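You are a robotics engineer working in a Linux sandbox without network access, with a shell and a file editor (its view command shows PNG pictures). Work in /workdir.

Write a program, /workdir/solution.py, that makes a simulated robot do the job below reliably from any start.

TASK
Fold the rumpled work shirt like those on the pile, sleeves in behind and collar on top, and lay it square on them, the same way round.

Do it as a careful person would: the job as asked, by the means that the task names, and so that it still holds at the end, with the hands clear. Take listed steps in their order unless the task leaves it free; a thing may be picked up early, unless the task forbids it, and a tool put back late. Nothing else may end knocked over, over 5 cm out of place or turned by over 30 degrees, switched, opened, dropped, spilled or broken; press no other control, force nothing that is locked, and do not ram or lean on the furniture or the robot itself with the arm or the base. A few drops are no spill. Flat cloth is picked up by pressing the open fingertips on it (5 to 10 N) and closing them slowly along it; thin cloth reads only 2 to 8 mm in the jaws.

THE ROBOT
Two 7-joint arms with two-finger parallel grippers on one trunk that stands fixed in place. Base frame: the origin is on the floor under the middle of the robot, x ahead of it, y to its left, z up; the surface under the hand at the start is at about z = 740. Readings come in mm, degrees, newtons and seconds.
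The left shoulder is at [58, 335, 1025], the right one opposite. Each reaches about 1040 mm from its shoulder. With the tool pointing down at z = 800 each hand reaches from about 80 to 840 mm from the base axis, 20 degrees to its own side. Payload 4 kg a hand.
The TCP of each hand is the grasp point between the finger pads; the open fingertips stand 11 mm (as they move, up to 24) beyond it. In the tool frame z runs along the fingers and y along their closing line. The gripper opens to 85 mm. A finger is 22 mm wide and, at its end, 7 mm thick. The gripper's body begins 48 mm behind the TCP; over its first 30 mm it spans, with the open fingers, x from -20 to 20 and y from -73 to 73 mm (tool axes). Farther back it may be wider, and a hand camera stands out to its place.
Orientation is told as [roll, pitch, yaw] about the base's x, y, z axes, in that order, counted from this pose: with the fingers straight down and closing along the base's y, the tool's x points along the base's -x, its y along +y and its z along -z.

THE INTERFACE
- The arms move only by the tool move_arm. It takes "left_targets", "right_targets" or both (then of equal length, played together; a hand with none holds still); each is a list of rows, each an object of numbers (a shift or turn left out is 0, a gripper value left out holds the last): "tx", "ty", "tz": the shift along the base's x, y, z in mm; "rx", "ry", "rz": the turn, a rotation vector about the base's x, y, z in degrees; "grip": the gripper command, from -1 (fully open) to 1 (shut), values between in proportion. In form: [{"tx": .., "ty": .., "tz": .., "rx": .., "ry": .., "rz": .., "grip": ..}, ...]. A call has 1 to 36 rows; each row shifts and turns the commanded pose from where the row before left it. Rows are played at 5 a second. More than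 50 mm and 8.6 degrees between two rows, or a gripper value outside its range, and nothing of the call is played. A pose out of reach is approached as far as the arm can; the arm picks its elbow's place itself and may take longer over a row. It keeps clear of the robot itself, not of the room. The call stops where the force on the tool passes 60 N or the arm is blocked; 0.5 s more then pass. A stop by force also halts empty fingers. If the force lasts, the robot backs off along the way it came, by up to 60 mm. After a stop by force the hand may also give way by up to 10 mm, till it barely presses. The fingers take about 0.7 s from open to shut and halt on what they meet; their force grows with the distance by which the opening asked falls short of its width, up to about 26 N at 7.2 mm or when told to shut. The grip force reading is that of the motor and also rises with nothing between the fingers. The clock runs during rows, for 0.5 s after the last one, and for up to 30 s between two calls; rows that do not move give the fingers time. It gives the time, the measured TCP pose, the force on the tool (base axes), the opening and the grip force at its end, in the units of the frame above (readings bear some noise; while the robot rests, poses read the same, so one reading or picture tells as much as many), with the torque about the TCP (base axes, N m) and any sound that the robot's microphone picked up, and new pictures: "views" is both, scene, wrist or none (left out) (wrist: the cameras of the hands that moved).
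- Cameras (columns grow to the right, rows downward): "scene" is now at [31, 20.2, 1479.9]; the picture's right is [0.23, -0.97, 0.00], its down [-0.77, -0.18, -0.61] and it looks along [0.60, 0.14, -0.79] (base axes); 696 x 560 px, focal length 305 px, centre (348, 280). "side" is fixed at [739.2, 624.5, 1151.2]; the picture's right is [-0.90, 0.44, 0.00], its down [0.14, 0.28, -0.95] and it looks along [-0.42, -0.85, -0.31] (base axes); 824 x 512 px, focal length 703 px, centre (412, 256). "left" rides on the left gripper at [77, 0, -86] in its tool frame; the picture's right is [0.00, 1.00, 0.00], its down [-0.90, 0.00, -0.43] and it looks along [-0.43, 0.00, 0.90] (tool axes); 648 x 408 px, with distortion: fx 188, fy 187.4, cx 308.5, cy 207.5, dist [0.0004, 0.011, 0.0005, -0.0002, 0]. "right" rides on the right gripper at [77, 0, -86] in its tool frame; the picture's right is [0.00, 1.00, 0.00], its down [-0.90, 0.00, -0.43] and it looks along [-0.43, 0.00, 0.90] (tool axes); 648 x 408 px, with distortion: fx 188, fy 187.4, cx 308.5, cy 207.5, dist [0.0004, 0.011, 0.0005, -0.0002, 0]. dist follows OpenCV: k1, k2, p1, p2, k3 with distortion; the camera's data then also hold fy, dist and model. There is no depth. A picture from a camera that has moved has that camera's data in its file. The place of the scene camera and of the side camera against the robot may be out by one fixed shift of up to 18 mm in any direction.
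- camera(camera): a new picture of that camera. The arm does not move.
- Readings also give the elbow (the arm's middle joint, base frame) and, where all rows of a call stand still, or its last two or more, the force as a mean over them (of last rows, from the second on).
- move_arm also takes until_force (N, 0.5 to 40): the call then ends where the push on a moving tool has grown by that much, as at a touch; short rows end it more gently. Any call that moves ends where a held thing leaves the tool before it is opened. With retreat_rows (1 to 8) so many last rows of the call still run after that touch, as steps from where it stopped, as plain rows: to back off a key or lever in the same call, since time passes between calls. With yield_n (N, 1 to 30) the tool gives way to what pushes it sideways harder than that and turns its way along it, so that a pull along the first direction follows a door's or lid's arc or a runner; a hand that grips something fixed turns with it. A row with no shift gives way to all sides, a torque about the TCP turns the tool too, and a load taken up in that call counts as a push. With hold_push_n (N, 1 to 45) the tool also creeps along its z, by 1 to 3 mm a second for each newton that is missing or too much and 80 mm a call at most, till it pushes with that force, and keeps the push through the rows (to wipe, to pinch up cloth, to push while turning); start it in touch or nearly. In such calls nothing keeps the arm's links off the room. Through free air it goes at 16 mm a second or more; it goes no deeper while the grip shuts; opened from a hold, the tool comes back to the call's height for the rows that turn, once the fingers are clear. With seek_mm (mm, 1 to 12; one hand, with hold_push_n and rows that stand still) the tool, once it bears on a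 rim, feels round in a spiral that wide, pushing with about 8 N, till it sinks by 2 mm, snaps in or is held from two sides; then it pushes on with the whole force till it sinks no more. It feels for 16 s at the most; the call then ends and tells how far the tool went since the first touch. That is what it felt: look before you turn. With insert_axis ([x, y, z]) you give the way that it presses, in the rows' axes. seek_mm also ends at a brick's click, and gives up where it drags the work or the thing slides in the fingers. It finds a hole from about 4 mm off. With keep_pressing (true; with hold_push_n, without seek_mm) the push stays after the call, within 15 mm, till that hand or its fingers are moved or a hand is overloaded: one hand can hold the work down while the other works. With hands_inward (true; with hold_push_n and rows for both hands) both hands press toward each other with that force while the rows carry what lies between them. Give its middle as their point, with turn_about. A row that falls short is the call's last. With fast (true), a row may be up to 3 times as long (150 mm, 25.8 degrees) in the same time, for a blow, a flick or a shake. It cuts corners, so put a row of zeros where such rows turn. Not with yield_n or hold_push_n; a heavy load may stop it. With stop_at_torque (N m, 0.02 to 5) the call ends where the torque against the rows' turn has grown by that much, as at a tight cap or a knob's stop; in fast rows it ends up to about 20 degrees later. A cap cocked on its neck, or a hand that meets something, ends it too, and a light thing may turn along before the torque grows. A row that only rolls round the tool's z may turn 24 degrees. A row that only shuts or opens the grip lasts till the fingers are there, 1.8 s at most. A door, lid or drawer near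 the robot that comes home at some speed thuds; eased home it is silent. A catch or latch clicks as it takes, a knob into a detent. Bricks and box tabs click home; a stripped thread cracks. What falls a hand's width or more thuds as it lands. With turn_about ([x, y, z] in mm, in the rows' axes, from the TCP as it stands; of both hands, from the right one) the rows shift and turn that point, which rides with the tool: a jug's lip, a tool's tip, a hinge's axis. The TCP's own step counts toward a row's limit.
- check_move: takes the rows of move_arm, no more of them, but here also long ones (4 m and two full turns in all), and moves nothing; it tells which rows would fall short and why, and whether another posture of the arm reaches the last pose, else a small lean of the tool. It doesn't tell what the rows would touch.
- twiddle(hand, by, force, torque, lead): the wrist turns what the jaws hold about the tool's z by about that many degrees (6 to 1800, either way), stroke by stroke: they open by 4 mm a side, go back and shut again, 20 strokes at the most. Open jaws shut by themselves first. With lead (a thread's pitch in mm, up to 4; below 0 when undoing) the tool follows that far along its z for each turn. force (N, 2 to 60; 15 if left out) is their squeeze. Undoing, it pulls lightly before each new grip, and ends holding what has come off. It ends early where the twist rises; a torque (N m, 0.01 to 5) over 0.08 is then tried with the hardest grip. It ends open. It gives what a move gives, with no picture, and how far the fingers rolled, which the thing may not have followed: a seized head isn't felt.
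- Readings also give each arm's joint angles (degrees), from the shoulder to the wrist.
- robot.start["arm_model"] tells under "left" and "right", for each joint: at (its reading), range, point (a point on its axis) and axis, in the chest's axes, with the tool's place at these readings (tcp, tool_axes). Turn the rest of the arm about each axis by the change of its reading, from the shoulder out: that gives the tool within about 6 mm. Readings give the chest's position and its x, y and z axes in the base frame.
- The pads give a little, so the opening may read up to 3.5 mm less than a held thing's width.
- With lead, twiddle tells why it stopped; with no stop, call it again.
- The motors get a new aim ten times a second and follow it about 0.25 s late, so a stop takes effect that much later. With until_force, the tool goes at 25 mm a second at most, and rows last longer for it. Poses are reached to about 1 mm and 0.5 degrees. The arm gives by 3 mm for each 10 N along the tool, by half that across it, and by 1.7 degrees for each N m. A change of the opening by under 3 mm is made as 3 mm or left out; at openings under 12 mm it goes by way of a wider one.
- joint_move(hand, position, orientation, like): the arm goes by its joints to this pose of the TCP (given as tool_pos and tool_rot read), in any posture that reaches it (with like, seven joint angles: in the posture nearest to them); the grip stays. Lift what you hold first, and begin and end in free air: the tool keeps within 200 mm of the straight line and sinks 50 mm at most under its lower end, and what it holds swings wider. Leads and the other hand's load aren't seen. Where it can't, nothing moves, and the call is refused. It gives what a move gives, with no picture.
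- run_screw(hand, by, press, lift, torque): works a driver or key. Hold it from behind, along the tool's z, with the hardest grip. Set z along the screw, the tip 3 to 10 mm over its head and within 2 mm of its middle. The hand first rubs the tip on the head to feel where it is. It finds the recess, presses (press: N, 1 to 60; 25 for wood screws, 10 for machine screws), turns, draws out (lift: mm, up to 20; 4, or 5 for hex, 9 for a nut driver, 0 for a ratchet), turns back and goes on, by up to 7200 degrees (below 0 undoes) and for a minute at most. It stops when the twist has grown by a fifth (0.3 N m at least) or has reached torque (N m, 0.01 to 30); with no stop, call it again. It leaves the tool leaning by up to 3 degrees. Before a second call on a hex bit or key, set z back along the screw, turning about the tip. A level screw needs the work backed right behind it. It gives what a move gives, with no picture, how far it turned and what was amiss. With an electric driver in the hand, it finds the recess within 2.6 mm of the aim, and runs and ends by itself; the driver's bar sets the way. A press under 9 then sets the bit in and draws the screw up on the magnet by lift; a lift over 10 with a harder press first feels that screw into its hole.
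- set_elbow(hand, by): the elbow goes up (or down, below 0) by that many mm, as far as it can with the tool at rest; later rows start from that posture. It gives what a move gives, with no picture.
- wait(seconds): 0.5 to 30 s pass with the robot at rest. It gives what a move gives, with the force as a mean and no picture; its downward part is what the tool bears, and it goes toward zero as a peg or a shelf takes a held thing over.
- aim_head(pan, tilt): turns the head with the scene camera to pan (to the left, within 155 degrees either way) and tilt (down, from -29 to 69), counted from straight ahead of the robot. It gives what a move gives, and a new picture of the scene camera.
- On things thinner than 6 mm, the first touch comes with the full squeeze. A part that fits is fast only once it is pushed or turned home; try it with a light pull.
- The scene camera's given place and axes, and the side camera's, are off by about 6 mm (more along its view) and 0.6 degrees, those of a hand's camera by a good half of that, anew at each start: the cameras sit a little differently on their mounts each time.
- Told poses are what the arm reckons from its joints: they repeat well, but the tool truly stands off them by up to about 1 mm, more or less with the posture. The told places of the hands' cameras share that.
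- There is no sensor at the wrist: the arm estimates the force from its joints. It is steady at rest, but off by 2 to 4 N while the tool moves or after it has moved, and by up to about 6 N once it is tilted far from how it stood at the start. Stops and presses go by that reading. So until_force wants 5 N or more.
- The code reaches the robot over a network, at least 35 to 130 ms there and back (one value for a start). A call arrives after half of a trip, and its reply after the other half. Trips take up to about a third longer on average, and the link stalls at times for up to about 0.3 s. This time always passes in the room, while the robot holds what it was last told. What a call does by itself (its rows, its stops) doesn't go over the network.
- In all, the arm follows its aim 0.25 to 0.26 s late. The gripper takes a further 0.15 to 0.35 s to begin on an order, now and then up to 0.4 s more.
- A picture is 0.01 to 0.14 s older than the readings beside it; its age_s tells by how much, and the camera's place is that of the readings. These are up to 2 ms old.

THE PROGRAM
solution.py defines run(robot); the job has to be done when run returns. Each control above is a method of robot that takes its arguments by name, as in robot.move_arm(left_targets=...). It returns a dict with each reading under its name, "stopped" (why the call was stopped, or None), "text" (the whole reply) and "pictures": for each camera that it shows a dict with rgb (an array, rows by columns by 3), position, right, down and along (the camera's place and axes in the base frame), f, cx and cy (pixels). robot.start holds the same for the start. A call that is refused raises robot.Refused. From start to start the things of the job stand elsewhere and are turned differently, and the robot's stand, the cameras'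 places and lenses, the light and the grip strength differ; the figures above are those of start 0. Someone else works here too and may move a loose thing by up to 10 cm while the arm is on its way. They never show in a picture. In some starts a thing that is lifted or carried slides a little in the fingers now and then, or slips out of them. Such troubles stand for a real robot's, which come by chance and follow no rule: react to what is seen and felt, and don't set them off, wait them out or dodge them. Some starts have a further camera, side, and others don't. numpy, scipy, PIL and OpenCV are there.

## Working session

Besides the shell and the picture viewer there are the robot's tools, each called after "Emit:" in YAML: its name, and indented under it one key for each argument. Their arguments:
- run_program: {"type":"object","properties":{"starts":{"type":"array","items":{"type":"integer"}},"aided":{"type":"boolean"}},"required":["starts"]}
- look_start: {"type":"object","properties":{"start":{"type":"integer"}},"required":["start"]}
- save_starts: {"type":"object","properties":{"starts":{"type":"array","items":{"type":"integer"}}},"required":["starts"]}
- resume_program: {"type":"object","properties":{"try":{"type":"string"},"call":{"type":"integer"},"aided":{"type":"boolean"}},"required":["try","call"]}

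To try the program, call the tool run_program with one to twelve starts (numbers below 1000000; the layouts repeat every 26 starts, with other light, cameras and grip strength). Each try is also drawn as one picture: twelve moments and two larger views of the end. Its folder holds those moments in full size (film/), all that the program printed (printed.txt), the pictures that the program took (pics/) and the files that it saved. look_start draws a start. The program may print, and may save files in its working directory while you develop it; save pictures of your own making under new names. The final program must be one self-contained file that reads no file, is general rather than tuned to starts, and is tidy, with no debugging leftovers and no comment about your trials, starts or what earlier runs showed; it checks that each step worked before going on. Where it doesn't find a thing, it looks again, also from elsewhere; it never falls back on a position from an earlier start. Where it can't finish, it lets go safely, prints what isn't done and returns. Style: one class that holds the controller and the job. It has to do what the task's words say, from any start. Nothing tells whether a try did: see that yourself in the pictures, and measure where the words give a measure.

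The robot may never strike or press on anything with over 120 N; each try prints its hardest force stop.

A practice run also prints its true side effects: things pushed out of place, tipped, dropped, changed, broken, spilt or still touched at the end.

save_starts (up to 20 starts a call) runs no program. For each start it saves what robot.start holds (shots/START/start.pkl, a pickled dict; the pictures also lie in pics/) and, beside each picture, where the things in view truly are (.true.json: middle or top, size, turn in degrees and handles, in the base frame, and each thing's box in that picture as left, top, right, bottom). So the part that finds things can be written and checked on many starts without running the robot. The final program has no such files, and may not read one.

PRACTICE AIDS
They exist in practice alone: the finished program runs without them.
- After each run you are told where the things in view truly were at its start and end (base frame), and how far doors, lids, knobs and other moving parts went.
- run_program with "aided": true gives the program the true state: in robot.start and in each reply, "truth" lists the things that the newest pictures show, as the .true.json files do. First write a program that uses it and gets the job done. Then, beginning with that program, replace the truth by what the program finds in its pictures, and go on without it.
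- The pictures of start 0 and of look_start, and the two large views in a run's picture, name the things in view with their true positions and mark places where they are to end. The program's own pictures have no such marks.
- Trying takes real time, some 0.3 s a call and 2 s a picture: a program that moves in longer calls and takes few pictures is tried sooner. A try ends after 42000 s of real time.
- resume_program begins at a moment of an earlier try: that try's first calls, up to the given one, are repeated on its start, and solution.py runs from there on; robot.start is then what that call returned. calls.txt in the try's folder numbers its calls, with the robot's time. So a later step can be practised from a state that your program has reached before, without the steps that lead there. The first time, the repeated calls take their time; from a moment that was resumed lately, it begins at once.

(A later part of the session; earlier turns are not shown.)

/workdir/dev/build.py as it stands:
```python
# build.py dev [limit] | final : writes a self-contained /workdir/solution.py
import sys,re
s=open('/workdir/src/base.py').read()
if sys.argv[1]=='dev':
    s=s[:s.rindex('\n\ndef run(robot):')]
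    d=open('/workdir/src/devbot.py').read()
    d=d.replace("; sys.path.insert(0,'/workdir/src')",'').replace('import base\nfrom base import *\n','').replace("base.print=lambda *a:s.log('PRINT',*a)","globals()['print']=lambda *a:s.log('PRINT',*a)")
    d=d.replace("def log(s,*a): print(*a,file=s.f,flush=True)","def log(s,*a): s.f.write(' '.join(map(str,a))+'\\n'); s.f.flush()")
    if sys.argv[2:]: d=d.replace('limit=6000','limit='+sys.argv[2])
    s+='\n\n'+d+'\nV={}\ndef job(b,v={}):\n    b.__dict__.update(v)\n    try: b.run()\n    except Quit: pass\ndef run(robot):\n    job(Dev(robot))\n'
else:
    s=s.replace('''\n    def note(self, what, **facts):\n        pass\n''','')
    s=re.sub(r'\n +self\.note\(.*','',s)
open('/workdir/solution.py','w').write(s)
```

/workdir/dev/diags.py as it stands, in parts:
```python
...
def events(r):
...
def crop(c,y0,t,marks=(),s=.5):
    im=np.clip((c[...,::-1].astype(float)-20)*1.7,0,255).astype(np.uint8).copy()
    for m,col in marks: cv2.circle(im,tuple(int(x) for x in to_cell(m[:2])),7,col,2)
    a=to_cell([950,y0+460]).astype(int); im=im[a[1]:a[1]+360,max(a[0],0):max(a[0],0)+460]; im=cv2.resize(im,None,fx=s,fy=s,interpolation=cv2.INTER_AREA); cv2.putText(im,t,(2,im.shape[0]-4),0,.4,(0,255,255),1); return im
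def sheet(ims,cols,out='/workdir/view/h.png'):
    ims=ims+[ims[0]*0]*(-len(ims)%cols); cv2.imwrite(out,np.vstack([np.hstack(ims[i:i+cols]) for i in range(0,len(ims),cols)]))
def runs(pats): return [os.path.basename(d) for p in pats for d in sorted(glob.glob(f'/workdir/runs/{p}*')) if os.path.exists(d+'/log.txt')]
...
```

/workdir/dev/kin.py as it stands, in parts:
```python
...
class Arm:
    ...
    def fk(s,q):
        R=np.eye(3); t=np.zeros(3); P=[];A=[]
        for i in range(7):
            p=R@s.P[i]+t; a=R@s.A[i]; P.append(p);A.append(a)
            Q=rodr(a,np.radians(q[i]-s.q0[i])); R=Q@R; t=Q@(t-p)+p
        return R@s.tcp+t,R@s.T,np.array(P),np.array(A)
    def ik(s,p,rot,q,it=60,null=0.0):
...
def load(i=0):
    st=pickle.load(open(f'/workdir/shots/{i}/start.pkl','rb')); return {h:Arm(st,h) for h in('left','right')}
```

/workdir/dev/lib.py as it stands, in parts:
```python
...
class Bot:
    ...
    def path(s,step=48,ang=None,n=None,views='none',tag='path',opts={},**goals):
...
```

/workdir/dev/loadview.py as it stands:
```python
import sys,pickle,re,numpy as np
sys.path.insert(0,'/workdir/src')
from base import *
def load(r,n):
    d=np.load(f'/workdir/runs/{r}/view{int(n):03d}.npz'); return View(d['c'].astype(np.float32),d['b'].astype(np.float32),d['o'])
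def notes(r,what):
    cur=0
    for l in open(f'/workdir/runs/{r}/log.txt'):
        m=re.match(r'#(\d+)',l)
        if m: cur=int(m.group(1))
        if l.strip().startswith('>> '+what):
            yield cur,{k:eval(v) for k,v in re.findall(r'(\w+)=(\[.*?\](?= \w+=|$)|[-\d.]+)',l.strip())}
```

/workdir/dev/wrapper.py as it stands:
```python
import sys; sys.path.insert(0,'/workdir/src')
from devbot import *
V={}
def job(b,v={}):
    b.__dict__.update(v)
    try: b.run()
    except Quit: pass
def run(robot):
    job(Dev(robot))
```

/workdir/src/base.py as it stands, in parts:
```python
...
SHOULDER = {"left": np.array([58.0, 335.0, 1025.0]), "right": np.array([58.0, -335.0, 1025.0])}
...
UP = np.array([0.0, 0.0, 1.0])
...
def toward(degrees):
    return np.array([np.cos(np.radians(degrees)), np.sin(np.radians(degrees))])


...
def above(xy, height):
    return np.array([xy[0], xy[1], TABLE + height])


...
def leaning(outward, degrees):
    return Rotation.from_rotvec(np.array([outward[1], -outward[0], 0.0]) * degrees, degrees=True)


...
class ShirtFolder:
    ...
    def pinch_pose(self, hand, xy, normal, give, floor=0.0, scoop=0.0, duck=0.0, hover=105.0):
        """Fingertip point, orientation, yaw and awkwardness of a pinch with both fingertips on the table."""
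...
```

```bash
cd /workdir; python - <<'E'
import pickle
s=pickle.load(open('shots/0/start.pkl','rb'))
print(s['arm_model']['right']['range'])
E
cat dev/dry.py; cat dev/mock.py; cat dev/kin.py; cp dev/wrapper.py solution.py; time python dev/mock2.py 20 3 18; python dev/build.py dev 8000
```

```text
[[-175.0, 175.0], [-126.0, 126.0], [-175.0, 175.0], [2.0, 145.0], [-175.0, 175.0], [-117.0, 117.0], [-175.0, 175.0]]
import sys; sys.path[:0]=['/workdir/src']
from devbot import *
import base,os
LAY={1:(322,392,(676,-653,8)),3:(362,442,(688,-643,-11)),6:(270,242,(572,-747,16)),8:(220,392,(534,-698,17)),10:(270,940,(540,-139,7)),18:(322,880,(599,-58,-2)),22:(366,342,(640,-737,-10)),21:(268,342,(624,-582,14)),5:(220,792,(503,-158,-16)),11:(220,442,(457,-483,10)),25:(270,742,(573,-236,22)),20:(318,292,(612,-725,-8))}
class D(Dev):
    def draw(s,poly,text=None):
        m=region(poly); c=np.full(m.shape+(3,),110,np.float32); c[m]=(55,95,150); b=m*np.float32(1)
        if text is not None:
            t=region(text); c[t]=200; b[t]=0
        return View(c,b,outlines(m,100)[0])
    def survey(s,*a):
        s.scan({"left": s.middle + 210, "right": s.middle - 210}); s.k+=1+(s.k==4); P=(s.axis,s.middle-332,90); S=whole(SHIRT); x=s.edge+270
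        box=lambda x0,x1,y0,y1:[(x0,y0),(x1,y0),(x1,y1),(x0,y1)]
        if s.k<=2: return s.draw(np.array([(x,s.middle-90)+125*toward(a) for a in range(0,360,20)]))
        if s.k==3:
            far=min(s.edge+530,850); h=np.array([far,s.middle-360]); p=np.array([0,0,139.]); p[:2]=h-place(p,(-240,0))
            return s.draw(place(p,np.vstack([SHIRT[1:]*[-1,1],SHIRT[:4:-1],[(300,480)]])))
        S[:,0]=np.minimum(S[:,0],255)
        if s.k==4: return s.draw(place(P,S),place(P,box(-60,60,460,480)))
        if s.k==6: S[:,0]=np.minimum(S[:,0],np.where(S[:,1]<10,120,FOLD))
        if s.k>=7: w=np.where((S[:,1]<10)&(s.k==7),118,FOLD); S[:,0]=np.clip(S[:,0],-w,w)
        if s.k==8:
            S[:,1]=np.maximum(S[:,1],316); e=place(s.pile,whole(FOLDED))[:,1].max()
            P=(s.axis,min(s.middle-332,max(300,e+375)-620),90)
        return s.draw(place(P,S))
    def find_workspace(s): s.scan({"left": 290, "right": -290}); s.locate_pile()
    def shirt_in(s,c,b): x,y=s.edge+310,min(s.middle-170,170)+130; return s.draw(np.array([(x,y),(x-60,y+300),(x+60,y+300)]))
    def view_pile(s,*a):
        y=s.pile[1]
        s.park("left",y+560)
        s.scan({"right": max(y, -640.0)}); return s.draw(place(s.pile,whole(FOLDED)),place(s.pile,[(-60,0),(60,0),(60,20),(-60,20)]))
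    def dump(s,v): pass
    def check_hold(s): pass
    def hold(s): return 8
    def call(s,control,**k):
        if 'views' in k: k['views']='none'
        if control=='camera': return {'pictures':{'right':None}}
        r=dict(super().call(control,**k)); r['pictures']={'left':None,'right':None}
        s.log('        J',*[np.round(s.state[h+'_joint angles']).astype(int).tolist() for h in HANDS],'swivel',*[round(s.swivel(h)) for h in HANDS])
        open('texts.txt','a').write(f"#{s.n}\n{r['text']}\n")
        return r
    def setup(b,i):
        base.top_view=lambda *a:(0,MAP_X*0)
        b.k=0; b.edge,left,pile=LAY[i]; b.pile=np.array(pile,float)
        right=place(b.pile,whole(FOLDED))[:,1].max()+8; b.room=left-right
        b.middle=float(np.clip(100,min(right+380,(left+right)/2),max(left-380,(left+right)/2))); b.axis=float(max(b.edge+355,595)); b.want=int(os.environ.get('C',1))
"""kinematic stand-in for the robot, to catch coding errors before a slow run"""
import sys,pickle,json,os,numpy as np
sys.path.insert(0,'/workdir/dev'); sys.path.insert(0,'/workdir')
from scipy.spatial.transform import Rotation as Rot
import kin
class Refused(Exception): pass
class Mock:
    Refused=Refused
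    def __init__(s,i):
        s.start=pickle.load(open(f'/workdir/shots/{i}/start.pkl','rb'))
        s.start['truth']=json.load(open(f'/workdir/shots/{i}/pics/000_scene.true.json'))['things']
        s.st=dict(s.start); s.arm=kin.load(i); s.q={h:np.array(s.start[h+'_joint angles']) for h in s.arm}
    def out(s,dt,text='',pics=True):
        s.st['t']+=dt; s.st['text']=text
        for h in s.arm:
            p,R,P,_=s.arm[h].fk(s.q[h]); s.st[h+'_tool_pos']=p.round(1).tolist(); s.st[h+'_tool_rot']=Rot.from_matrix(R@kin.R0.T).as_euler('xyz',degrees=True).tolist()
            s.st[h+'_joint angles']=s.q[h].round(0).tolist(); s.st[h+'_elbow']=P[3].tolist()
        r=dict(s.st)
        r['pictures']={}
        return r
    def joint_move(s,hand,position,orientation,like):
        s.q[hand],e,a=s.arm[hand].ik(np.array(position,float),Rot.from_euler('xyz',orientation,degrees=True),like); return s.out(8,pics=False)
    def move_arm(s,left_targets=None,right_targets=None,views='none',fast=False,**kw):
        text='';n=0
        if left_targets and right_targets: assert len(left_targets)==len(right_targets)
        for h,rows in (('left',left_targets),('right',right_targets)):
            if not rows: continue
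            assert 1<=len(rows)<=36; n=len(rows)
            p=np.array(s.st[h+'_tool_pos']); r=Rot.from_euler('xyz',s.st[h+'_tool_rot'],degrees=True)
            for k,row in enumerate(rows):
                d=np.array([row.get(a,0) for a in('tx','ty','tz')]); w=np.array([row.get(a,0) for a in('rx','ry','rz')])
                assert np.linalg.norm(d)<=(150 if fast else 50) and np.linalg.norm(w)<=(25.8 if fast else 8.6),(k,row)
                assert -1<=row.get('grip',0)<=1
                p=p+d; r=Rot.from_rotvec(w,degrees=True)*r
                s.q[h],e,a=s.arm[h].ik(p,r,s.q[h])
                if e>3 or a>2: text+=f'{h} out of reach row {k} {e:.0f} {a:.0f} {s.q[h].round()}\n'
                if 'grip' in row: s.st[h+'_width']=max(4,(1-row['grip'])*42.5)
        return s.out(n*.2+.6,text,views not in('none',None))
    def set_elbow(s,hand,by):
        A=s.arm[hand]; q=s.q[hand].copy(); p,R,P,_=A.fk(q); rot=Rot.from_matrix(R@kin.R0.T)
        for _ in range(80):
            x,R,P,ax=A.fk(q); J=np.vstack([np.cross(ax,x-P).T/300,ax.T]); n=np.linalg.svd(J)[2][-1]*4
            c=[A.ik(p,rot,np.clip(q+sg*n,A.lim[:,0],A.lim[:,1]))[0] for sg in(1,-1)]; b=max(c,key=lambda q:A.fk(q)[2][3][2])
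            if A.fk(b)[2][3][2]<P[3][2]+.02: break
            q=b
        s.q[hand]=q; return s.out(2,pics=False)
    def aim_head(s,pan,tilt): return s.out(1)
    def camera(s,camera): return s.out(.1)
    def wait(s,seconds): return s.out(seconds,pics=False)
if __name__=='__main__':
    import solution
    for i in map(int,sys.argv[1:]):
        d=f'/tmp/mock_start{i}'; os.makedirs(d,exist_ok=True); os.chdir(d)
        if os.path.exists('log.txt'): os.remove('log.txt')
        m=Mock(i); solution.run(m); print(i,'t',m.st['t']); os.system("grep reach log.txt | cut -c1-260")
import numpy as np, pickle
from scipy.spatial.transform import Rotation as Rot
R0=np.diag([-1.,1,-1])
def rodr(a,t):
    K=np.array([[0,-a[2],a[1]],[a[2],0,-a[0]],[-a[1],a[0],0]]); return np.eye(3)+np.sin(t)*K+(1-np.cos(t))*K@K
class Arm:
    def __init__(s,start,h):
        m=start['arm_model'][h]; s.c=np.array(start['chest position'])
        s.q0=np.array(m['at']); s.lim=np.array(m['range']); s.P=np.array(m['point'])+s.c
        s.A=np.array(m['axis']); s.A/=np.linalg.norm(s.A,axis=1)[:,None]
        s.tcp=np.array(m['tcp'])+s.c; s.T=np.array(m['tool_axes']).T
    def fk(s,q):
        R=np.eye(3); t=np.zeros(3); P=[];A=[]
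        for i in range(7):
            p=R@s.P[i]+t; a=R@s.A[i]; P.append(p);A.append(a)
            Q=rodr(a,np.radians(q[i]-s.q0[i])); R=Q@R; t=Q@(t-p)+p
        return R@s.tcp+t,R@s.T,np.array(P),np.array(A)
    def ik(s,p,rot,q,it=60,null=0.0):
        Rt=rot.as_matrix()@R0; q=np.array(q,float)
        for k in range(it):
            x,R,P,A=s.fk(q)
            e=np.r_[(p-x)/300,Rot.from_matrix(Rt@R.T).as_rotvec()]
            if np.linalg.norm(e)<1e-3: break
            J=np.vstack([np.cross(A,x-P).T/300,A.T])
            e=e*min(1,0.3/np.linalg.norm(e))
            w=np.ones(7)
            for _ in range(3):
                Jw=J*w; dq=np.degrees(w*(Jw.T@np.linalg.solve(Jw@Jw.T+2e-3*np.eye(6),e)))
                bad=((q+dq<s.lim[:,0])|(q+dq>s.lim[:,1]))&(w>0.05)
                if not bad.any(): break
                w[bad]=0.03
            q=np.clip(q+dq,s.lim[:,0],s.lim[:,1])
        x,R,P,A=s.fk(q)
        return q,np.linalg.norm(p-x),np.degrees(Rot.from_matrix(Rt@R.T).magnitude())
def load(i=0):
    st=pickle.load(open(f'/workdir/shots/{i}/start.pkl','rb')); return {h:Arm(st,h) for h in('left','right')}
== 20 t 265 middle -88
#75 [151.6|2] fold_hem<fold_and_stack(15) L[572, 144, 778] t15 j3,7:-18,-1 R[772, 144, 778] t26 j3,7:12,-29  CLOSE 40 (14, 4, 2)
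#76 [153.2|2] release<fold_hem(5) L[566, 172, 868] t13 j3,7:-27,8 R[778, 172, 868] t32 j3,7:12,-30  CLOSE 34 (4, 4, 2)
#77 [155.0|2] scan<survey(6) L[705, 122, 1075] t13 j3,7:-15,-23 R[705, -298, 1075] t13 j3,7:13,1  CLOSE 38 (0, 4, 2)
#95 [187.2|2] approach<pinch_layers(6) L[738, -88, 840] t28 j3,7:8,-29 R[530, -116, 845] t21 j3,7:-11,15  CLOSE 20 (5, 2, 4)
#96 [188.6|2] pinch_layers<take(4) L[788, -87, 748] t28 j3,7:7,-27 R[555, -88, 747] t21 j3,7:-11,15  CLOSE 28 (0, 2, 4)
#97 [190.0|2] pinch_layers<take(4) L[795, -71, 752] t39 j3,7:18,-40 R[549, -71, 751] t30 j3,7:-32,26  CLOSE 13 (2, 2, 4)
#98 [193.6|2] stack<fold_and_stack(15) L[794, -11, 1096] t34 j3,7:-7,-6 R[549, -11, 1097] t30 j3,7:13,-8  CLOSE 29 (0, 2, 4)
== 3 t 265 middle 62
#78 [156.4|2] fold_hem<fold_and_stack(13) L[617, 244, 778] t17 j3,7:-9,22 R[817, 244, 778] t46 j3,7:2,-35  CLOSE 8 (12, 4, 2)
#79 [158.0|2] release<fold_hem(5) L[611, 272, 868] t16 j3,7:-14,28 R[822, 272, 868] t52 j3,7:2,-36  CLOSE 8 (0, 4, 2)
#98 [190.8|2] pinch_layers<take(4) L[839, 29, 752] t35 j3,7:9,-31 R[593, 29, 751] t33 j3,7:-30,13  CLOSE 33 (2, 2, 4)
== 18 t 222 middle 470
#75 [151.6|2] fold_hem<fold_and_stack(9) L[779, -142, 810] t28 j3,7:-3,-34 R[579, -142, 810] t16 j3,7:-5,5  CLOSE 31 (8, 2, 4)
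#76 [154.8|2] fold_hem<fold_and_stack(13) L[777, 401, 778] t2 j3,7:-5,4 R[577, 400, 778] t40 j3,7:0,-24  CLOSE 36 (0, 2, 4)
real	0m7.929s
user	0m7.885s
sys	0m0.183s
```

```bash
cd /workdir; cat > dev/clear.py <<'E'
import sys; sys.path[:0]=['/workdir/dev','/workdir/src']
import kin,numpy as np
from base import *
arm=kin.load(0)
def segd(a,b,c,d):
    t=np.linspace(0,1,12)[:,None]; return np.linalg.norm((a+(b-a)*t)[:,None]-(c+(d-c)*t)[None],axis=-1).min()
def caps(h,q,w):
    p,R,P,_=arm[h].fk(q); f=lambda *v:p+R@np.array(v,float); g=22+w*.4
    return [(P[1],P[3],50),(P[3],P[5],46),(P[5],f(0,0,-120),46),(f(0,-g,-65),f(0,g,-65),22),(f(77,-10,-90),f(77,10,-90),22),(f(0,0,-50),f(0,0,10),14),(f(0,0,-120),f(0,0,-80),38)]
def solve(h,tip,turn,yaw):
    side=np.sign(SHOULDER[h][1]); q=np.array([6,20,0,75,0,85,-6*side],float)
    p0,R,_,_=arm[h].fk(q); tcp=tip+22*turn.apply(UP); T=turn*Rotation.from_euler('z',-yaw,degrees=True)
    for s in np.linspace(0,1,14)[1:]:
        q,e,a=arm[h].ik(p0+(tcp-p0)*s,Rotation.from_rotvec(T.as_rotvec()*s)*Rotation.from_euler('z',180+(yaw-180)*s,degrees=True),q)
    A=arm[h]; p=tcp
    for _ in range(60):
        x,R,P,ax=A.fk(q); J=np.vstack([np.cross(ax,x-P).T/300,ax.T]); n=np.linalg.svd(J)[2][-1]*4
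        c=[A.ik(p,turn,np.clip(q+sg*n,A.lim[:,0],A.lim[:,1])) for sg in(1,-1)]; b=max(c,key=lambda c:A.fk(c[0])[2][3][2]-20*c[1])
        if A.fk(b[0])[2][3][2]<P[3][2]+.02 or b[1]>1: break
        q=b[0]
    return q,e
if __name__=='__main__':
  b=ShirtFolder.__new__(ShirtFolder)
  for ax,y in((575,-30),(575,-120),(575,200),(620,-130),(667,-100),(715,-70),(715,30),(670,250)):
    for sp,flip,extra,skew in((220,0,0,0),(160,0,10,0),(160,0,18,0),(160,1,0,0),(160,1,0,12),(130,1,4,12)):
        out=[]
        for sc,w in((10,50),(24,8)):
            tl,rl,yl,_=b.pinch_pose('left',np.array([ax+sp/2,y]),270,0,8,sc)
            ll=np.degrees(np.arctan2(-rl.apply(UP)[0],rl.apply(UP)[2]))
            lean=ll+extra+(0 if sp<200 else -4); cl=270+skew
            yr=cl-90-180*flip; rr=leaning(toward(cl+90),lean)*leaning(toward(cl),-sc)*Rotation.from_euler('z',yr,degrees=True)
            ql,el=solve('left',tl,rl,yl); qr,er=solve('right',above((ax-sp/2,y),10),rr,yr)
            d=min((segd(a[0],a[1],c[0],c[1])-a[2]-c[2],i,j) for i,a in enumerate(caps('left',ql,w)) for j,c in enumerate(caps('right',qr,w)))
            out.append(f'L{ll:.0f} R{lean:.0f} clear {d[0]:.0f}{d[1:]} err {el:.0f},{er:.0f} j6,7 {qr[5]:.0f},{qr[6]:.0f}')
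        print(ax,y,sp,'flip' if flip else '    ',skew,' | '.join(out))
E
time python dev/clear.py
```

```text
575 -30 220      0 L11 R7 clear 32(1, 1) err 0,0 j6,7 20,-20 | L23 R19 clear 42(1, 2) err 0,0 j6,7 -20,-71
575 -30 160      0 L6 R16 clear 34(2, 4) err 0,0 j6,7 9,-32 | L17 R27 clear 27(2, 4) err 0,0 j6,7 -27,-47
575 -30 160      0 L6 R24 clear 51(2, 4) err 0,0 j6,7 -7,14 | L17 R35 clear 43(2, 4) err 0,0 j6,7 -41,-30
575 -30 160 flip 0 L6 R6 clear 10(1, 1) err 0,0 j6,7 31,-175 | L17 R17 clear 19(1, 2) err 0,0 j6,7 18,-93
575 -30 160 flip 12 L6 R6 clear 6(1, 1) err 0,0 j6,7 30,-175 | L17 R17 clear 8(1, 2) err 0,0 j6,7 22,-103
575 -30 130 flip 12 L3 R7 clear 3(1, 1) err 0,0 j6,7 30,-174 | L15 R19 clear 6(1, 2) err 0,0 j6,7 22,-97
575 -120 220      0 L24 R20 clear 49(1, 2) err 0,0 j6,7 -8,-32 | L43 R39 clear 23(2, 4) err 0,4 j6,7 -84,66
575 -120 160      0 L19 R29 clear 27(2, 4) err 0,0 j6,7 -22,-16 | L37 R47 clear 10(2, 4) err 0,0 j6,7 -77,37
575 -120 160      0 L19 R37 clear 44(2, 4) err 0,0 j6,7 -40,-17 | L37 R55 clear 22(2, 4) err 0,10 j6,7 -96,99
575 -120 160 flip 0 L19 R19 clear 26(1, 2) err 0,0 j6,7 -3,-174 | L37 R37 clear 25(1, 2) err 0,0 j6,7 -49,-175
575 -120 160 flip 12 L19 R19 clear 27(1, 2) err 0,0 j6,7 -1,-144 | L37 R37 clear 13(1, 2) err 0,0 j6,7 47,-24
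575 -120 130 flip 12 L16 R20 clear 24(1, 2) err 0,0 j6,7 -1,-137 | L34 R38 clear 10(1, 2) err 0,0 j6,7 46,-24
575 200 220      0 L0 R-4 clear 10(1, 1) err 0,0 j6,7 56,-40 | L0 R-4 clear 15(1, 1) err 0,0 j6,7 39,-18
575 200 160      0 L0 R10 clear 37(2, 4) err 0,0 j6,7 40,-51 | L0 R10 clear 35(2, 4) err 0,0 j6,7 22,-16
575 200 160      0 L0 R18 clear 53(2, 4) err 0,0 j6,7 31,-63 | L0 R18 clear 50(2, 4) err 0,0 j6,7 9,-21
575 200 160 flip 0 L0 R0 clear 28(0, 1) err 0,114 j6,7 65,-175 | L0 R0 clear 6(1, 1) err 0,0 j6,7 71,-175
575 200 160 flip 12 L0 R0 clear 10(1, 1) err 0,43 j6,7 77,-175 | L0 R0 clear -13(1, 1) err 0,0 j6,7 55,-175
575 200 130 flip 12 L0 R4 clear 7(1, 1) err 0,20 j6,7 76,-175 | L0 R4 clear -13(1, 1) err 0,0 j6,7 47,-175Traceback (most recent call last):
  File "/workdir/dev/clear.py", line 29, in <module>
    ll=np.degrees(np.arctan2(-rl.apply(UP)[0],rl.apply(UP)[2]))
                              ^^^^^^^^
AttributeError: 'NoneType' object has no attribute 'apply'

real	0m2.285s
user	0m2.370s
sys	0m0.071s
```

```bash
cd /workdir; cat dev/sum.sh; cat dev/diags.py; cat dev/sides.py; for r in runs/025_*; do echo == $r; grep -E ">> (tail|lay|flat|sides|package|stack|hem|side )|PRINT" $r/log.txt | grep -v ">> side \|>> hem" | sed -E 's/pose=\[[^]]*\] //; s/edges=.*//' | cut -c1-150; done
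```

```text
#!/bin/bash
for d in /workdir/runs/$1_start*; do echo "=== ${d##*/}"; python3 - $d/log.txt <<'P'
import sys,re
n=0;last=''
for l in open(sys.argv[1]):
    m=re.match(r'#(\d+) \[([\d.]+)\|(\d+)',l)
    if m: n=m.group(1); t=int(m.group(3))//60; continue
    l=l.strip().replace(', ',',').replace('>> ','')
    l=re.sub(r'(\d\d+)\.\d+',r'\1',l); l=re.sub(r'\.0\b','',l)
    if l.startswith('flat?'):
        g=dict(re.findall(r'(\w+)=(\[[^]]*\]|\S+)',l))
        if float(g['collar'])>9 or float(g['near'])<120: continue
    elif l.startswith('side '):
        if float(re.search(r'cost=(\S+)',l).group(1))>13.5: continue
    elif not re.match('PRINT|lay |tail|sides|package|placed|true|stack|returned|QUIT',l): continue
    if l!=last: print(f'{n}/{t}m',l[:280])
    last=l
P
done
# diags.py first|later RUNGLOB... : views after diagonal lays
import sys,re,glob,os,numpy as np,cv2
sys.path.insert(0,'/workdir/src'); sys.path.insert(0,'/workdir/dev')
from loadview import *
def events(r):
    views=sorted(int(f[-7:-4]) for f in glob.glob(f'/workdir/runs/{r}/view*.npz')); out=[]; first=(0,); tail=(0,); mid=0
    for l in open(f'/workdir/runs/{r}/log.txt'):
        if '>> ws' in l: mid=float(re.search(r'middle=(\S+)',l).group(1))
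        m=re.match(r'#(\d+) \S+ (\S+?)\(.*L\[(.*?)\] w(\S+) t(\d+).*R\[(.*?)\] w(\S+) t(\d+)',l)
        if not m: continue
        n,who,L,R=int(m.group(1)),m.group(2),np.array(eval(m.group(3))),np.array(eval(m.group(6)))
        if who=='pinch<take': first=(n,L)
        if who.startswith('pinch<pinch_tail') or who.startswith('pinch<lay_by_diag'): tail=(n,R)
        if who.startswith('lay<'): ends=(L[:2],R[:2])
        if who=='release<lay':
            aft=[v for v in views if v>n]
            if aft: out.append(dict(r=r,kind='D' if first[0]<tail[0] else 'S',before=max(v for v in views if v<first[0]),after=aft[0],mid=mid,ends=ends,first=first[1]))
    return out
def crop(c,y0,t,marks=(),s=.5):
    im=np.clip((c[...,::-1].astype(float)-20)*1.7,0,255).astype(np.uint8).copy()
    for m,col in marks: cv2.circle(im,tuple(int(x) for x in to_cell(m[:2])),7,col,2)
    a=to_cell([950,y0+460]).astype(int); im=im[a[1]:a[1]+360,max(a[0],0):max(a[0],0)+460]; im=cv2.resize(im,None,fx=s,fy=s,interpolation=cv2.INTER_AREA); cv2.putText(im,t,(2,im.shape[0]-4),0,.4,(0,255,255),1); return im
def sheet(ims,cols,out='/workdir/view/h.png'):
    ims=ims+[ims[0]*0]*(-len(ims)%cols); cv2.imwrite(out,np.vstack([np.hstack(ims[i:i+cols]) for i in range(0,len(ims),cols)]))
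def runs(pats): return [os.path.basename(d) for p in pats for d in sorted(glob.glob(f'/workdir/runs/{p}*')) if os.path.exists(d+'/log.txt')]
if __name__=='__main__':
    ims=[]
    for r in runs(sys.argv[2:]):
        D=[e for e in events(r) if e['kind']=='D']
        for e in (D[:1] if sys.argv[1]=='first' else D[1:]):
            ims.append(crop(load(r,e['after']).colours,e['mid'],f"{r[1:3]}_{r[9:]}/{e['after']}"))
    print(len(ims)); sheet(ims,7)
import sys; sys.path.insert(0,'/workdir/dev')
from diags import *
ims=[]
for r in runs(sys.argv[1:]):
    E=events(r); last=None
    for e in E:
        if e['kind']!='S': continue
        if last!=e['before']: ims.append(crop(load(r,e['before']).colours,e['mid'],f"FROM {r[1:3]}_{r[9:]}/{e['before']}",s=.55))
        ims.append(crop(load(r,e['after']).colours,e['mid'],f"   -> {e['after']}",s=.55)); last=e['after']
print(len(ims)); sheet(ims,7)
== runs/025_start116
   >> flat? collar=15.0 length=634.1 skew=2.4 hem=0.011 near=-0.0 far=-42.0 up=0.0 creases=0.065 excess=[-133.0, -161.0]
   >> tail y=-100.0 tail=[632.3, 73.0] half=303.5
   >> flat? collar=8.3 length=582.4 skew=8.6 hem=5.7 near=224.5 far=14.4 up=0.0 creases=0.053 excess=[-150.9, -53.0]
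   >> tail y=-100.0 tail=[611.5, -57.8] half=360.0
   >> flat? collar=5.6 length=721.2 skew=17.7 hem=13.5 near=194.2 far=-72.0 up=0.0 creases=0.041 excess=[-102.6, -190.3]
   >> tail y=-100.0 tail=[662.1, -145.2] half=360.0
   >> flat? collar=7.1 length=653.9 skew=8.8 hem=7.3 near=209.0 far=-17.4 up=0.0 creases=0.034 excess=[-22.4, -124.0]
   >> tail y=-100.0 tail=[552.1, -107.6] half=360.0
   >> flat? collar=8.2 length=677.6 skew=1.0 hem=7.2 near=221.8 far=-40.2 up=0.0 creases=0.035 excess=[-129.6, -173.8]
   >> tail y=-100.0 tail=[619.0, -113.4] half=360.0
   >> flat? collar=8.2 length=659.2 skew=0.592 hem=8.0 near=187.9 far=66.1 up=0.0 creases=0.076 excess=[-40.0, -57.9]
   >> tail y=-100.0 tail=[523.4, -119.3] half=360.0
   >> flat? collar=1.5 length=667.7 skew=1.1 hem=2.9 near=247.1 far=-136.7 up=0.0 creases=0.009 excess=[138.4, -184.5]
   >> lay held=[[-254.6, 561.5], [-214.4, 1.0]] span=550.0 fold=0.0 back=[181.0, 167.0]
   >> flat? collar=1.3 length=642.8 skew=0.847 hem=4.6 near=232.1 far=224.1 up=1.0 creases=0.025 excess=[188.1, 95.6]
   >> lay held=[[-238.4, 569.5], [-227.8, 27.9]] span=562.0 fold=1.0 back=[181.0, 167.0]
   >> flat? collar=1.3 length=656.7 skew=0.534 hem=1.1 near=224.5 far=134.3 up=0.0 creases=0.032 excess=[-7.0, 10.0]
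   >> sides held=[[-323.7, 522.6], [-228.4, 13.5]] stops=[-7.4, -41.6] error=[-9.2, -7.2] 
   >> package 
PRINT The folded shirt measures 252 by 376 mm.
PRINT Attempt 1 did not work out: the folded shirt is not of the pile's size.
   >> flat? collar=15.0 length=692.4 skew=0.122 hem=15.2 near=80.0 far=-13.0 up=0.0 creases=0.05 excess=[-135.4, -109.7]
   >> tail y=-100.0 tail=[609.5, -99.8] half=360.0
   >> flat? collar=6.7 length=674.2 skew=13.2 hem=23.2 near=102.4 far=45.7 up=0.0 creases=0.033 excess=[-87.6, -65.9]
== runs/025_start178
   >> flat? collar=15.0 length=628.2 skew=1.9 hem=1.4 near=-0.0 far=-73.8 up=0.0 creases=0.048 excess=[-133.0, -173.4]
   >> tail y=-204.0 tail=[615.4, -119.1] half=347.5
   >> flat? collar=1.4 length=623.5 skew=2.6 hem=1.7 near=246.0 far=-185.9 up=0.0 creases=0.002 excess=[121.0, -236.1]
   >> lay held=[[-250.1, 555.8], [-225.1, 30.9]] span=550.0 fold=0.0 back=[181.0, 167.0]
   >> flat? collar=1.3 length=659.8 skew=2.0 hem=1.9 near=231.6 far=226.8 up=1.0 creases=0.026 excess=[115.5, 99.5]
   >> lay held=[[-258.1, 566.2], [-229.2, 17.4]] span=562.0 fold=1.0 back=[181.0, 167.0]
   >> flat? collar=1.1 length=668.5 skew=1.3 hem=0.069 near=242.7 far=134.3 up=0.0 creases=0.003 excess=[2.1, 8.6]
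   >> sides held=[[-321.8, 549.1], [-230.0, 10.5]] stops=[-0.1, -41.4] error=[-15.6, -6.2] 
PRINT Attempt 1 did not work out: the sides are not folded straight.
   >> flat? collar=7.4 length=644.6 skew=17.1 hem=0.576 near=242.5 far=-2.4 up=0.0 creases=0.111 excess=[-139.6, -126.3]
   >> tail y=-204.0 tail=[623.9, -183.0] half=360.0
   >> flat? collar=6.6 length=683.5 skew=11.4 hem=3.0 near=236.9 far=-93.3 up=0.0 creases=0.049 excess=[-109.0, -202.3]
   >> tail y=-204.0 tail=[614.2, -239.0] half=360.0
   >> flat? collar=15.0 length=693.2 skew=0.31 hem=13.2 near=-186.2 far=268.3 up=0.0 creases=0.0 excess=[141.7, 142.6]
   >> lay held=[[-356.5, 507.9], [-225.6, 36.5]] span=520.2 fold=0.0 back=[183.1, 175.6]
   >> flat? collar=4.8 length=563.4 skew=10.2 hem=3.9 near=236.7 far=223.0 up=0.0 creases=0.004 excess=[177.6, 100.2]
   >> lay held=[[-277.0, 523.0], [-217.8, 17.0]] span=520.4 fold=0.0 back=[183.1, 175.6]
   >> flat? collar=1.4 length=651.7 skew=4.5 hem=0.641 near=228.4 far=192.6 up=1.0 creases=0.064 excess=[80.1, 68.7]
   >> lay held=[[-248.4, 549.7], [-229.2, 6.9]] span=562.0 fold=1.0 back=[183.1, 175.6]
   >> flat? collar=1.5 length=658.9 skew=0.299 hem=3.1 near=224.0 far=124.1 up=0.0 creases=0.04 excess=[-5.8, -2.1]
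   >> sides held=[[-323.3, 522.1], [-228.3, 21.9]] stops=[-22.2, -60.0] error=[-11.0, -16.9] 
   >> package 
PRINT The folded shirt measures 250 by 350 mm.
PRINT Attempt 2 did not work out: the folded shirt is not of the pile's size.
   >> flat? collar=15.0 length=636.4 skew=0.092 hem=3.1 near=220.1 far=-20.0 up=0.0 creases=0.072 excess=[-133.0, -116.6]
   >> tail y=-204.0 tail=[518.6, -196.8] half=360.0
   >> flat? collar=7.9 length=641.6 skew=4.1 hem=0.224 near=233.2 far=99.3 up=0.0 creases=0.116 excess=[-84.6, 51.9]
   >> lay held=[[-242.6, 568.7], [-235.0, 28.7]] span=550.0 fold=0.0 back=[177.2, 173.4]
   >> flat? collar=1.5 length=641.1 skew=1.0 hem=0.506 near=214.7 far=138.7 up=0.0 creases=0.027 excess=[4.8, 65.4]
   >> lay held=[[-255.0, 564.2], [-229.4, 7.6]] span=563.2 fold=0.0 back=[177.2, 173.4]
   >> flat? collar=1.1 length=656.0 skew=2.2 hem=6.4 near=229.3 far=187.3 up=1.0 creases=0.007 excess=[92.8, 63.1]
   >> lay held=[[-262.1, 572.9], [-226.0, 34.2]] span=562.0 fold=1.0 back=[177.2, 173.4]
   >> flat? collar=1.2 length=660.6 skew=2.6 hem=1.2 near=241.8 far=118.8 up=0.0 creases=0.005 excess=[12.3, -1.2]
== runs/025_start81
   >> flat? collar=15.0 length=631.3 skew=2.0 hem=0.902 near=-0.0 far=-111.7 up=0.0 creases=0.031 excess=[-133.0, -186.8]
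   >> tail y=-102.0 tail=[611.6, 63.0] half=307.5
   >> flat? collar=5.4 length=517.2 skew=10.9 hem=0.76 near=147.6 far=168.8 up=0.0 creases=0.051 excess=[-22.5, 156.0]
   >> tail y=-102.0 tail=[544.4, -109.2] half=360.0
   >> flat? collar=11.0 length=685.1 skew=3.7 hem=16.5 near=62.5 far=69.9 up=0.0 creases=0.039 excess=[-99.5, -4.2]
   >> tail y=-102.0 tail=[577.2, -109.0] half=360.0
   >> flat? collar=8.1 length=650.7 skew=10.6 hem=15.9 near=159.3 far=7.6 up=0.0 creases=0.119 excess=[-122.0, -120.0]
   >> tail y=-102.0 tail=[545.0, -89.4] half=360.0
   >> flat? collar=15.0 length=693.9 skew=0.275 hem=14.3 near=-141.4 far=259.9 up=0.0 creases=0.002 excess=[127.5, 136.6]
   >> lay held=[[-341.2, 496.5], [-230.2, 31.0]] span=520.2 fold=0.0 back=[181.0, 167.0]
   >> flat? collar=5.0 length=581.5 skew=11.4 hem=7.3 near=210.5 far=237.9 up=0.0 creases=0.036 excess=[191.0, 118.8]
   >> lay held=[[-291.2, 526.5], [-228.0, 10.7]] span=520.2 fold=0.0 back=[181.0, 167.0]
   >> flat? collar=1.5 length=643.2 skew=3.7 hem=2.2 near=233.3 far=217.0 up=1.0 creases=0.04 excess=[93.7, 98.2]
   >> lay held=[[-253.3, 552.1], [-226.5, -1.7]] span=562.0 fold=1.0 back=[181.0, 167.0]
   >> flat? collar=2.2 length=657.7 skew=0.552 hem=3.4 near=235.0 far=113.5 up=0.0 creases=0.048 excess=[-12.9, -11.5]
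   >> sides held=[[-321.9, 525.0], [-228.6, 23.5]] stops=[-15.0, -62.9] error=[-14.0, -12.5] 
PRINT Attempt 1 did not work out: the sides are not folded straight.
   >> flat? collar=5.4 length=676.1 skew=12.0 hem=13.3 near=184.3 far=-4.9 up=0.0 creases=0.079 excess=[-51.8, -113.1]
   >> tail y=-102.0 tail=[616.0, -121.6] half=360.0
   >> flat? collar=5.8 length=694.2 skew=3.8 hem=21.6 near=138.2 far=-38.6 up=0.0 creases=0.057 excess=[-104.5, -158.9]
   >> tail y=-102.0 tail=[612.4, -157.2] half=360.0
   >> flat? collar=15.0 length=690.8 skew=1.4 hem=12.0 near=226.4 far=266.0 up=0.0 creases=0.0 excess=[137.7, 139.9]
   >> lay held=[[-351.8, 504.0], [-225.3, 26.8]] span=520.2 fold=0.0 back=[168.1, 155.5]
   >> flat? collar=4.0 length=602.3 skew=13.6 hem=13.6 near=192.7 far=200.3 up=0.0 creases=0.05 excess=[174.3, 87.8]
   >> lay held=[[-221.0, 569.7], [-234.7, 56.7]] span=562.0 fold=0.0 back=[168.1, 155.5]
   >> flat? collar=4.1 length=616.8 skew=3.0 hem=4.5 near=234.2 far=190.3 up=1.0 creases=0.031 excess=[115.9, 73.9]
   >> lay held=[[-246.4, 543.6], [-229.6, 29.0]] span=562.0 fold=1.0 back=[168.1, 155.5]
   >> flat? collar=2.4 length=634.0 skew=4.9 hem=0.947 near=248.6 far=104.7 up=0.0 creases=0.047 excess=[-5.5, -18.2]
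   >> sides held=[[-310.1, 517.0], [-230.6, 14.6]] stops=[-33.4, -80.2] error=[-21.8, -19.8] 
PRINT Attempt 2 did not work out: the sides are not folded straight.
   >> flat? collar=7.5 length=598.0 skew=21.2 hem=0.834 near=235.6 far=-14.5 up=0.0 creases=0.099 excess=[-143.2, -139.9]
== runs/025_start96
   >> flat? collar=15.0 length=637.5 skew=0.394 hem=3.7 near=-0.0 far=-61.1 up=0.0 creases=0.016 excess=[-133.0, -173.5]
   >> tail y=170.0 tail=[567.2, 272.6] half=338.7
   >> flat? collar=2.8 length=597.7 skew=6.0 hem=8.2 near=250.8 far=-174.5 up=0.0 creases=0.005 excess=[96.2, -217.3]
   >> lay held=[[-250.4, 558.8], [-222.1, 18.8]] span=550.0 fold=0.0 back=[181.0, 167.0]
   >> flat? collar=1.2 length=653.5 skew=2.1 hem=2.9 near=235.7 far=232.1 up=1.0 creases=0.012 excess=[119.4, 104.4]
   >> lay held=[[-247.8, 569.6], [-228.4, 21.1]] span=562.0 fold=1.0 back=[181.0, 167.0]
   >> flat? collar=1.8 length=654.5 skew=2.8 hem=0.415 near=240.0 far=131.7 up=0.0 creases=0.03 excess=[-7.2, 7.3]
   >> sides held=[[-327.1, 533.4], [-229.2, 11.3]] stops=[-4.1, -43.5] error=[-14.9, -8.8] 
PRINT Attempt 1 did not work out: the sides are not folded straight.
PRINT Attempt 2 did not work out: it found no way there; nothing moved.
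PRINT Attempt 3 did not work out: it found no way there; nothing moved.
PRINT Attempt 4 did not work out: it found no way there; nothing moved.
PRINT Not done: the shirt is not folded and stacked (it found no way there; nothing moved); it found no way there; nothing moved; it found no way ther
== runs/025_start98
   >> flat? collar=15.0 length=630.7 skew=1.5 hem=1.9 near=-0.0 far=-106.1 up=0.0 creases=0.032 excess=[-133.0, -185.7]
   >> tail y=-258.0 tail=[593.8, -182.4] half=352.2
   >> flat? collar=2.4 length=670.6 skew=1.3 hem=9.4 near=228.5 far=-196.6 up=0.0 creases=0.0 excess=[57.7, -245.7]
   >> lay held=[[-247.3, 555.4], [-243.3, 36.9]] span=550.0 fold=0.0 back=[181.0, 167.0]
   >> flat? collar=1.2 length=652.0 skew=0.826 hem=2.3 near=229.4 far=232.2 up=1.0 creases=0.025 excess=[118.1, 102.4]
   >> lay held=[[-248.5, 567.5], [-228.7, 18.6]] span=562.0 fold=1.0 back=[181.0, 167.0]
   >> flat? collar=0.873 length=665.1 skew=0.829 hem=0.02 near=241.7 far=129.8 up=0.0 creases=0.007 excess=[-2.6, 2.4]
   >> sides held=[[-329.3, 541.0], [-229.7, 10.1]] stops=[2.7, -48.0] error=[-12.0, -1.8] 
   >> package 
PRINT The folded shirt measures 256 by 346 mm.
   >> stack held=[[109.4, 31.0], [-110.3, 35.9]] hang=301.2
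PRINT On the pile it overhangs by 26 mm, and its print is 7 mm out of place.
PRINT The shirt lies folded on the pile.
== runs/025_start99
   >> flat? collar=15.0 length=632.1 skew=2.1 hem=0.597 near=-0.0 far=-95.9 up=0.0 creases=0.048 excess=[-133.0, -178.4]
   >> tail y=-204.0 tail=[555.9, -139.1] half=339.0
   >> flat? collar=3.8 length=627.5 skew=0.407 hem=2.8 near=223.6 far=-163.9 up=0.0 creases=0.001 excess=[101.3, -210.5]
   >> lay held=[[-251.1, 555.0], [-250.4, 50.7]] span=550.0 fold=0.0 back=[181.0, 167.0]
   >> flat? collar=1.2 length=652.0 skew=1.9 hem=3.8 near=233.7 far=239.7 up=1.0 creases=0.001 excess=[124.3, 111.2]
   >> lay held=[[-255.1, 562.6], [-228.0, 24.6]] span=562.0 fold=1.0 back=[181.0, 167.0]
   >> flat? collar=1.1 length=666.4 skew=0.266 hem=0.25 near=240.2 far=138.1 up=0.0 creases=0.007 excess=[-1.7, 14.6]
   >> sides held=[[-314.8, 534.4], [-229.3, 8.6]] stops=[-10.9, -36.1] error=[-15.4, -14.2] 
PRINT Attempt 1 did not work out: the sides are not folded straight.
   >> flat? collar=4.7 length=680.7 skew=12.7 hem=11.6 near=189.0 far=-5.6 up=0.0 creases=0.085 excess=[-49.1, -108.0]
   >> tail y=-205.0 tail=[513.7, -235.1] half=340.0
   >> flat? collar=5.2 length=642.2 skew=5.8 hem=14.1 near=167.6 far=79.0 up=0.0 creases=0.04 excess=[-44.4, -49.4]
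   >> tail y=-205.0 tail=[367.7, -237.5] half=340.0
   >> flat? collar=1.3 length=484.9 skew=4.7 hem=43.0 near=233.5 far=-67.9 up=1.0 creases=0.035 excess=[-11.5, -129.6]
   >> lay held=[[-258.9, 564.1], [-206.7, 6.0]] span=550.0 fold=0.0 back=[179.3, 181.6]
   >> flat? collar=2.3 length=621.7 skew=3.5 hem=7.5 near=233.2 far=201.0 up=0.0 creases=0.043 excess=[175.4, 78.0]
   >> lay held=[[-236.7, 566.6], [-228.7, 41.8]] span=562.0 fold=0.0 back=[179.3, 181.6]
   >> flat? collar=1.3 length=647.5 skew=3.4 hem=1.8 near=243.7 far=184.6 up=1.0 creases=0.046 excess=[38.3, 65.4]
   >> lay held=[[-262.7, 572.4], [-229.9, 2.9]] span=576.5 fold=1.0 back=[179.3, 181.6]
   >> flat? collar=1.7 length=666.5 skew=2.0 hem=1.1 near=237.5 far=124.4 up=0.0 creases=0.003 excess=[0.6, -2.6]
   >> sides held=[[-299.5, 537.2], [-228.9, 13.8]] stops=[-39.4, -67.9] error=[-1.6, -4.6] 
   >> package 
PRINT The folded shirt measures 260 by 340 mm.
   >> stack held=[[111.5, 35.0], [-111.8, 32.9]] hang=294.8
PRINT On the pile it overhangs by 25 mm, and its print is 9 mm out of place.
PRINT The shirt lies folded on the pile.
```

```bash
cd /workdir; cat > dev/seq.py <<'E'
# seq.py RUN... : every lay in order, before (with the first hold marked) and after
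import sys; sys.path.insert(0,'/workdir/dev')
from diags import *
ims=[]
for r in runs(sys.argv[1:]):
    E=events(r)
    for i,e in enumerate(E):
        if e['kind']=='D' or (i and E[i-1]['kind']=='D'):
            ims.append(crop(load(r,e['before']).colours,e['mid'],f"{r[1:3]}_{r[9:]}/{e['before']} {e['kind']}",[(e['first'],(0,0,255))],s=.55))
print(len(ims)); sheet(ims,7)
E
python dev/seq.py 025_start116 025_start81 025_start178 025_start99
```

```text
28
```

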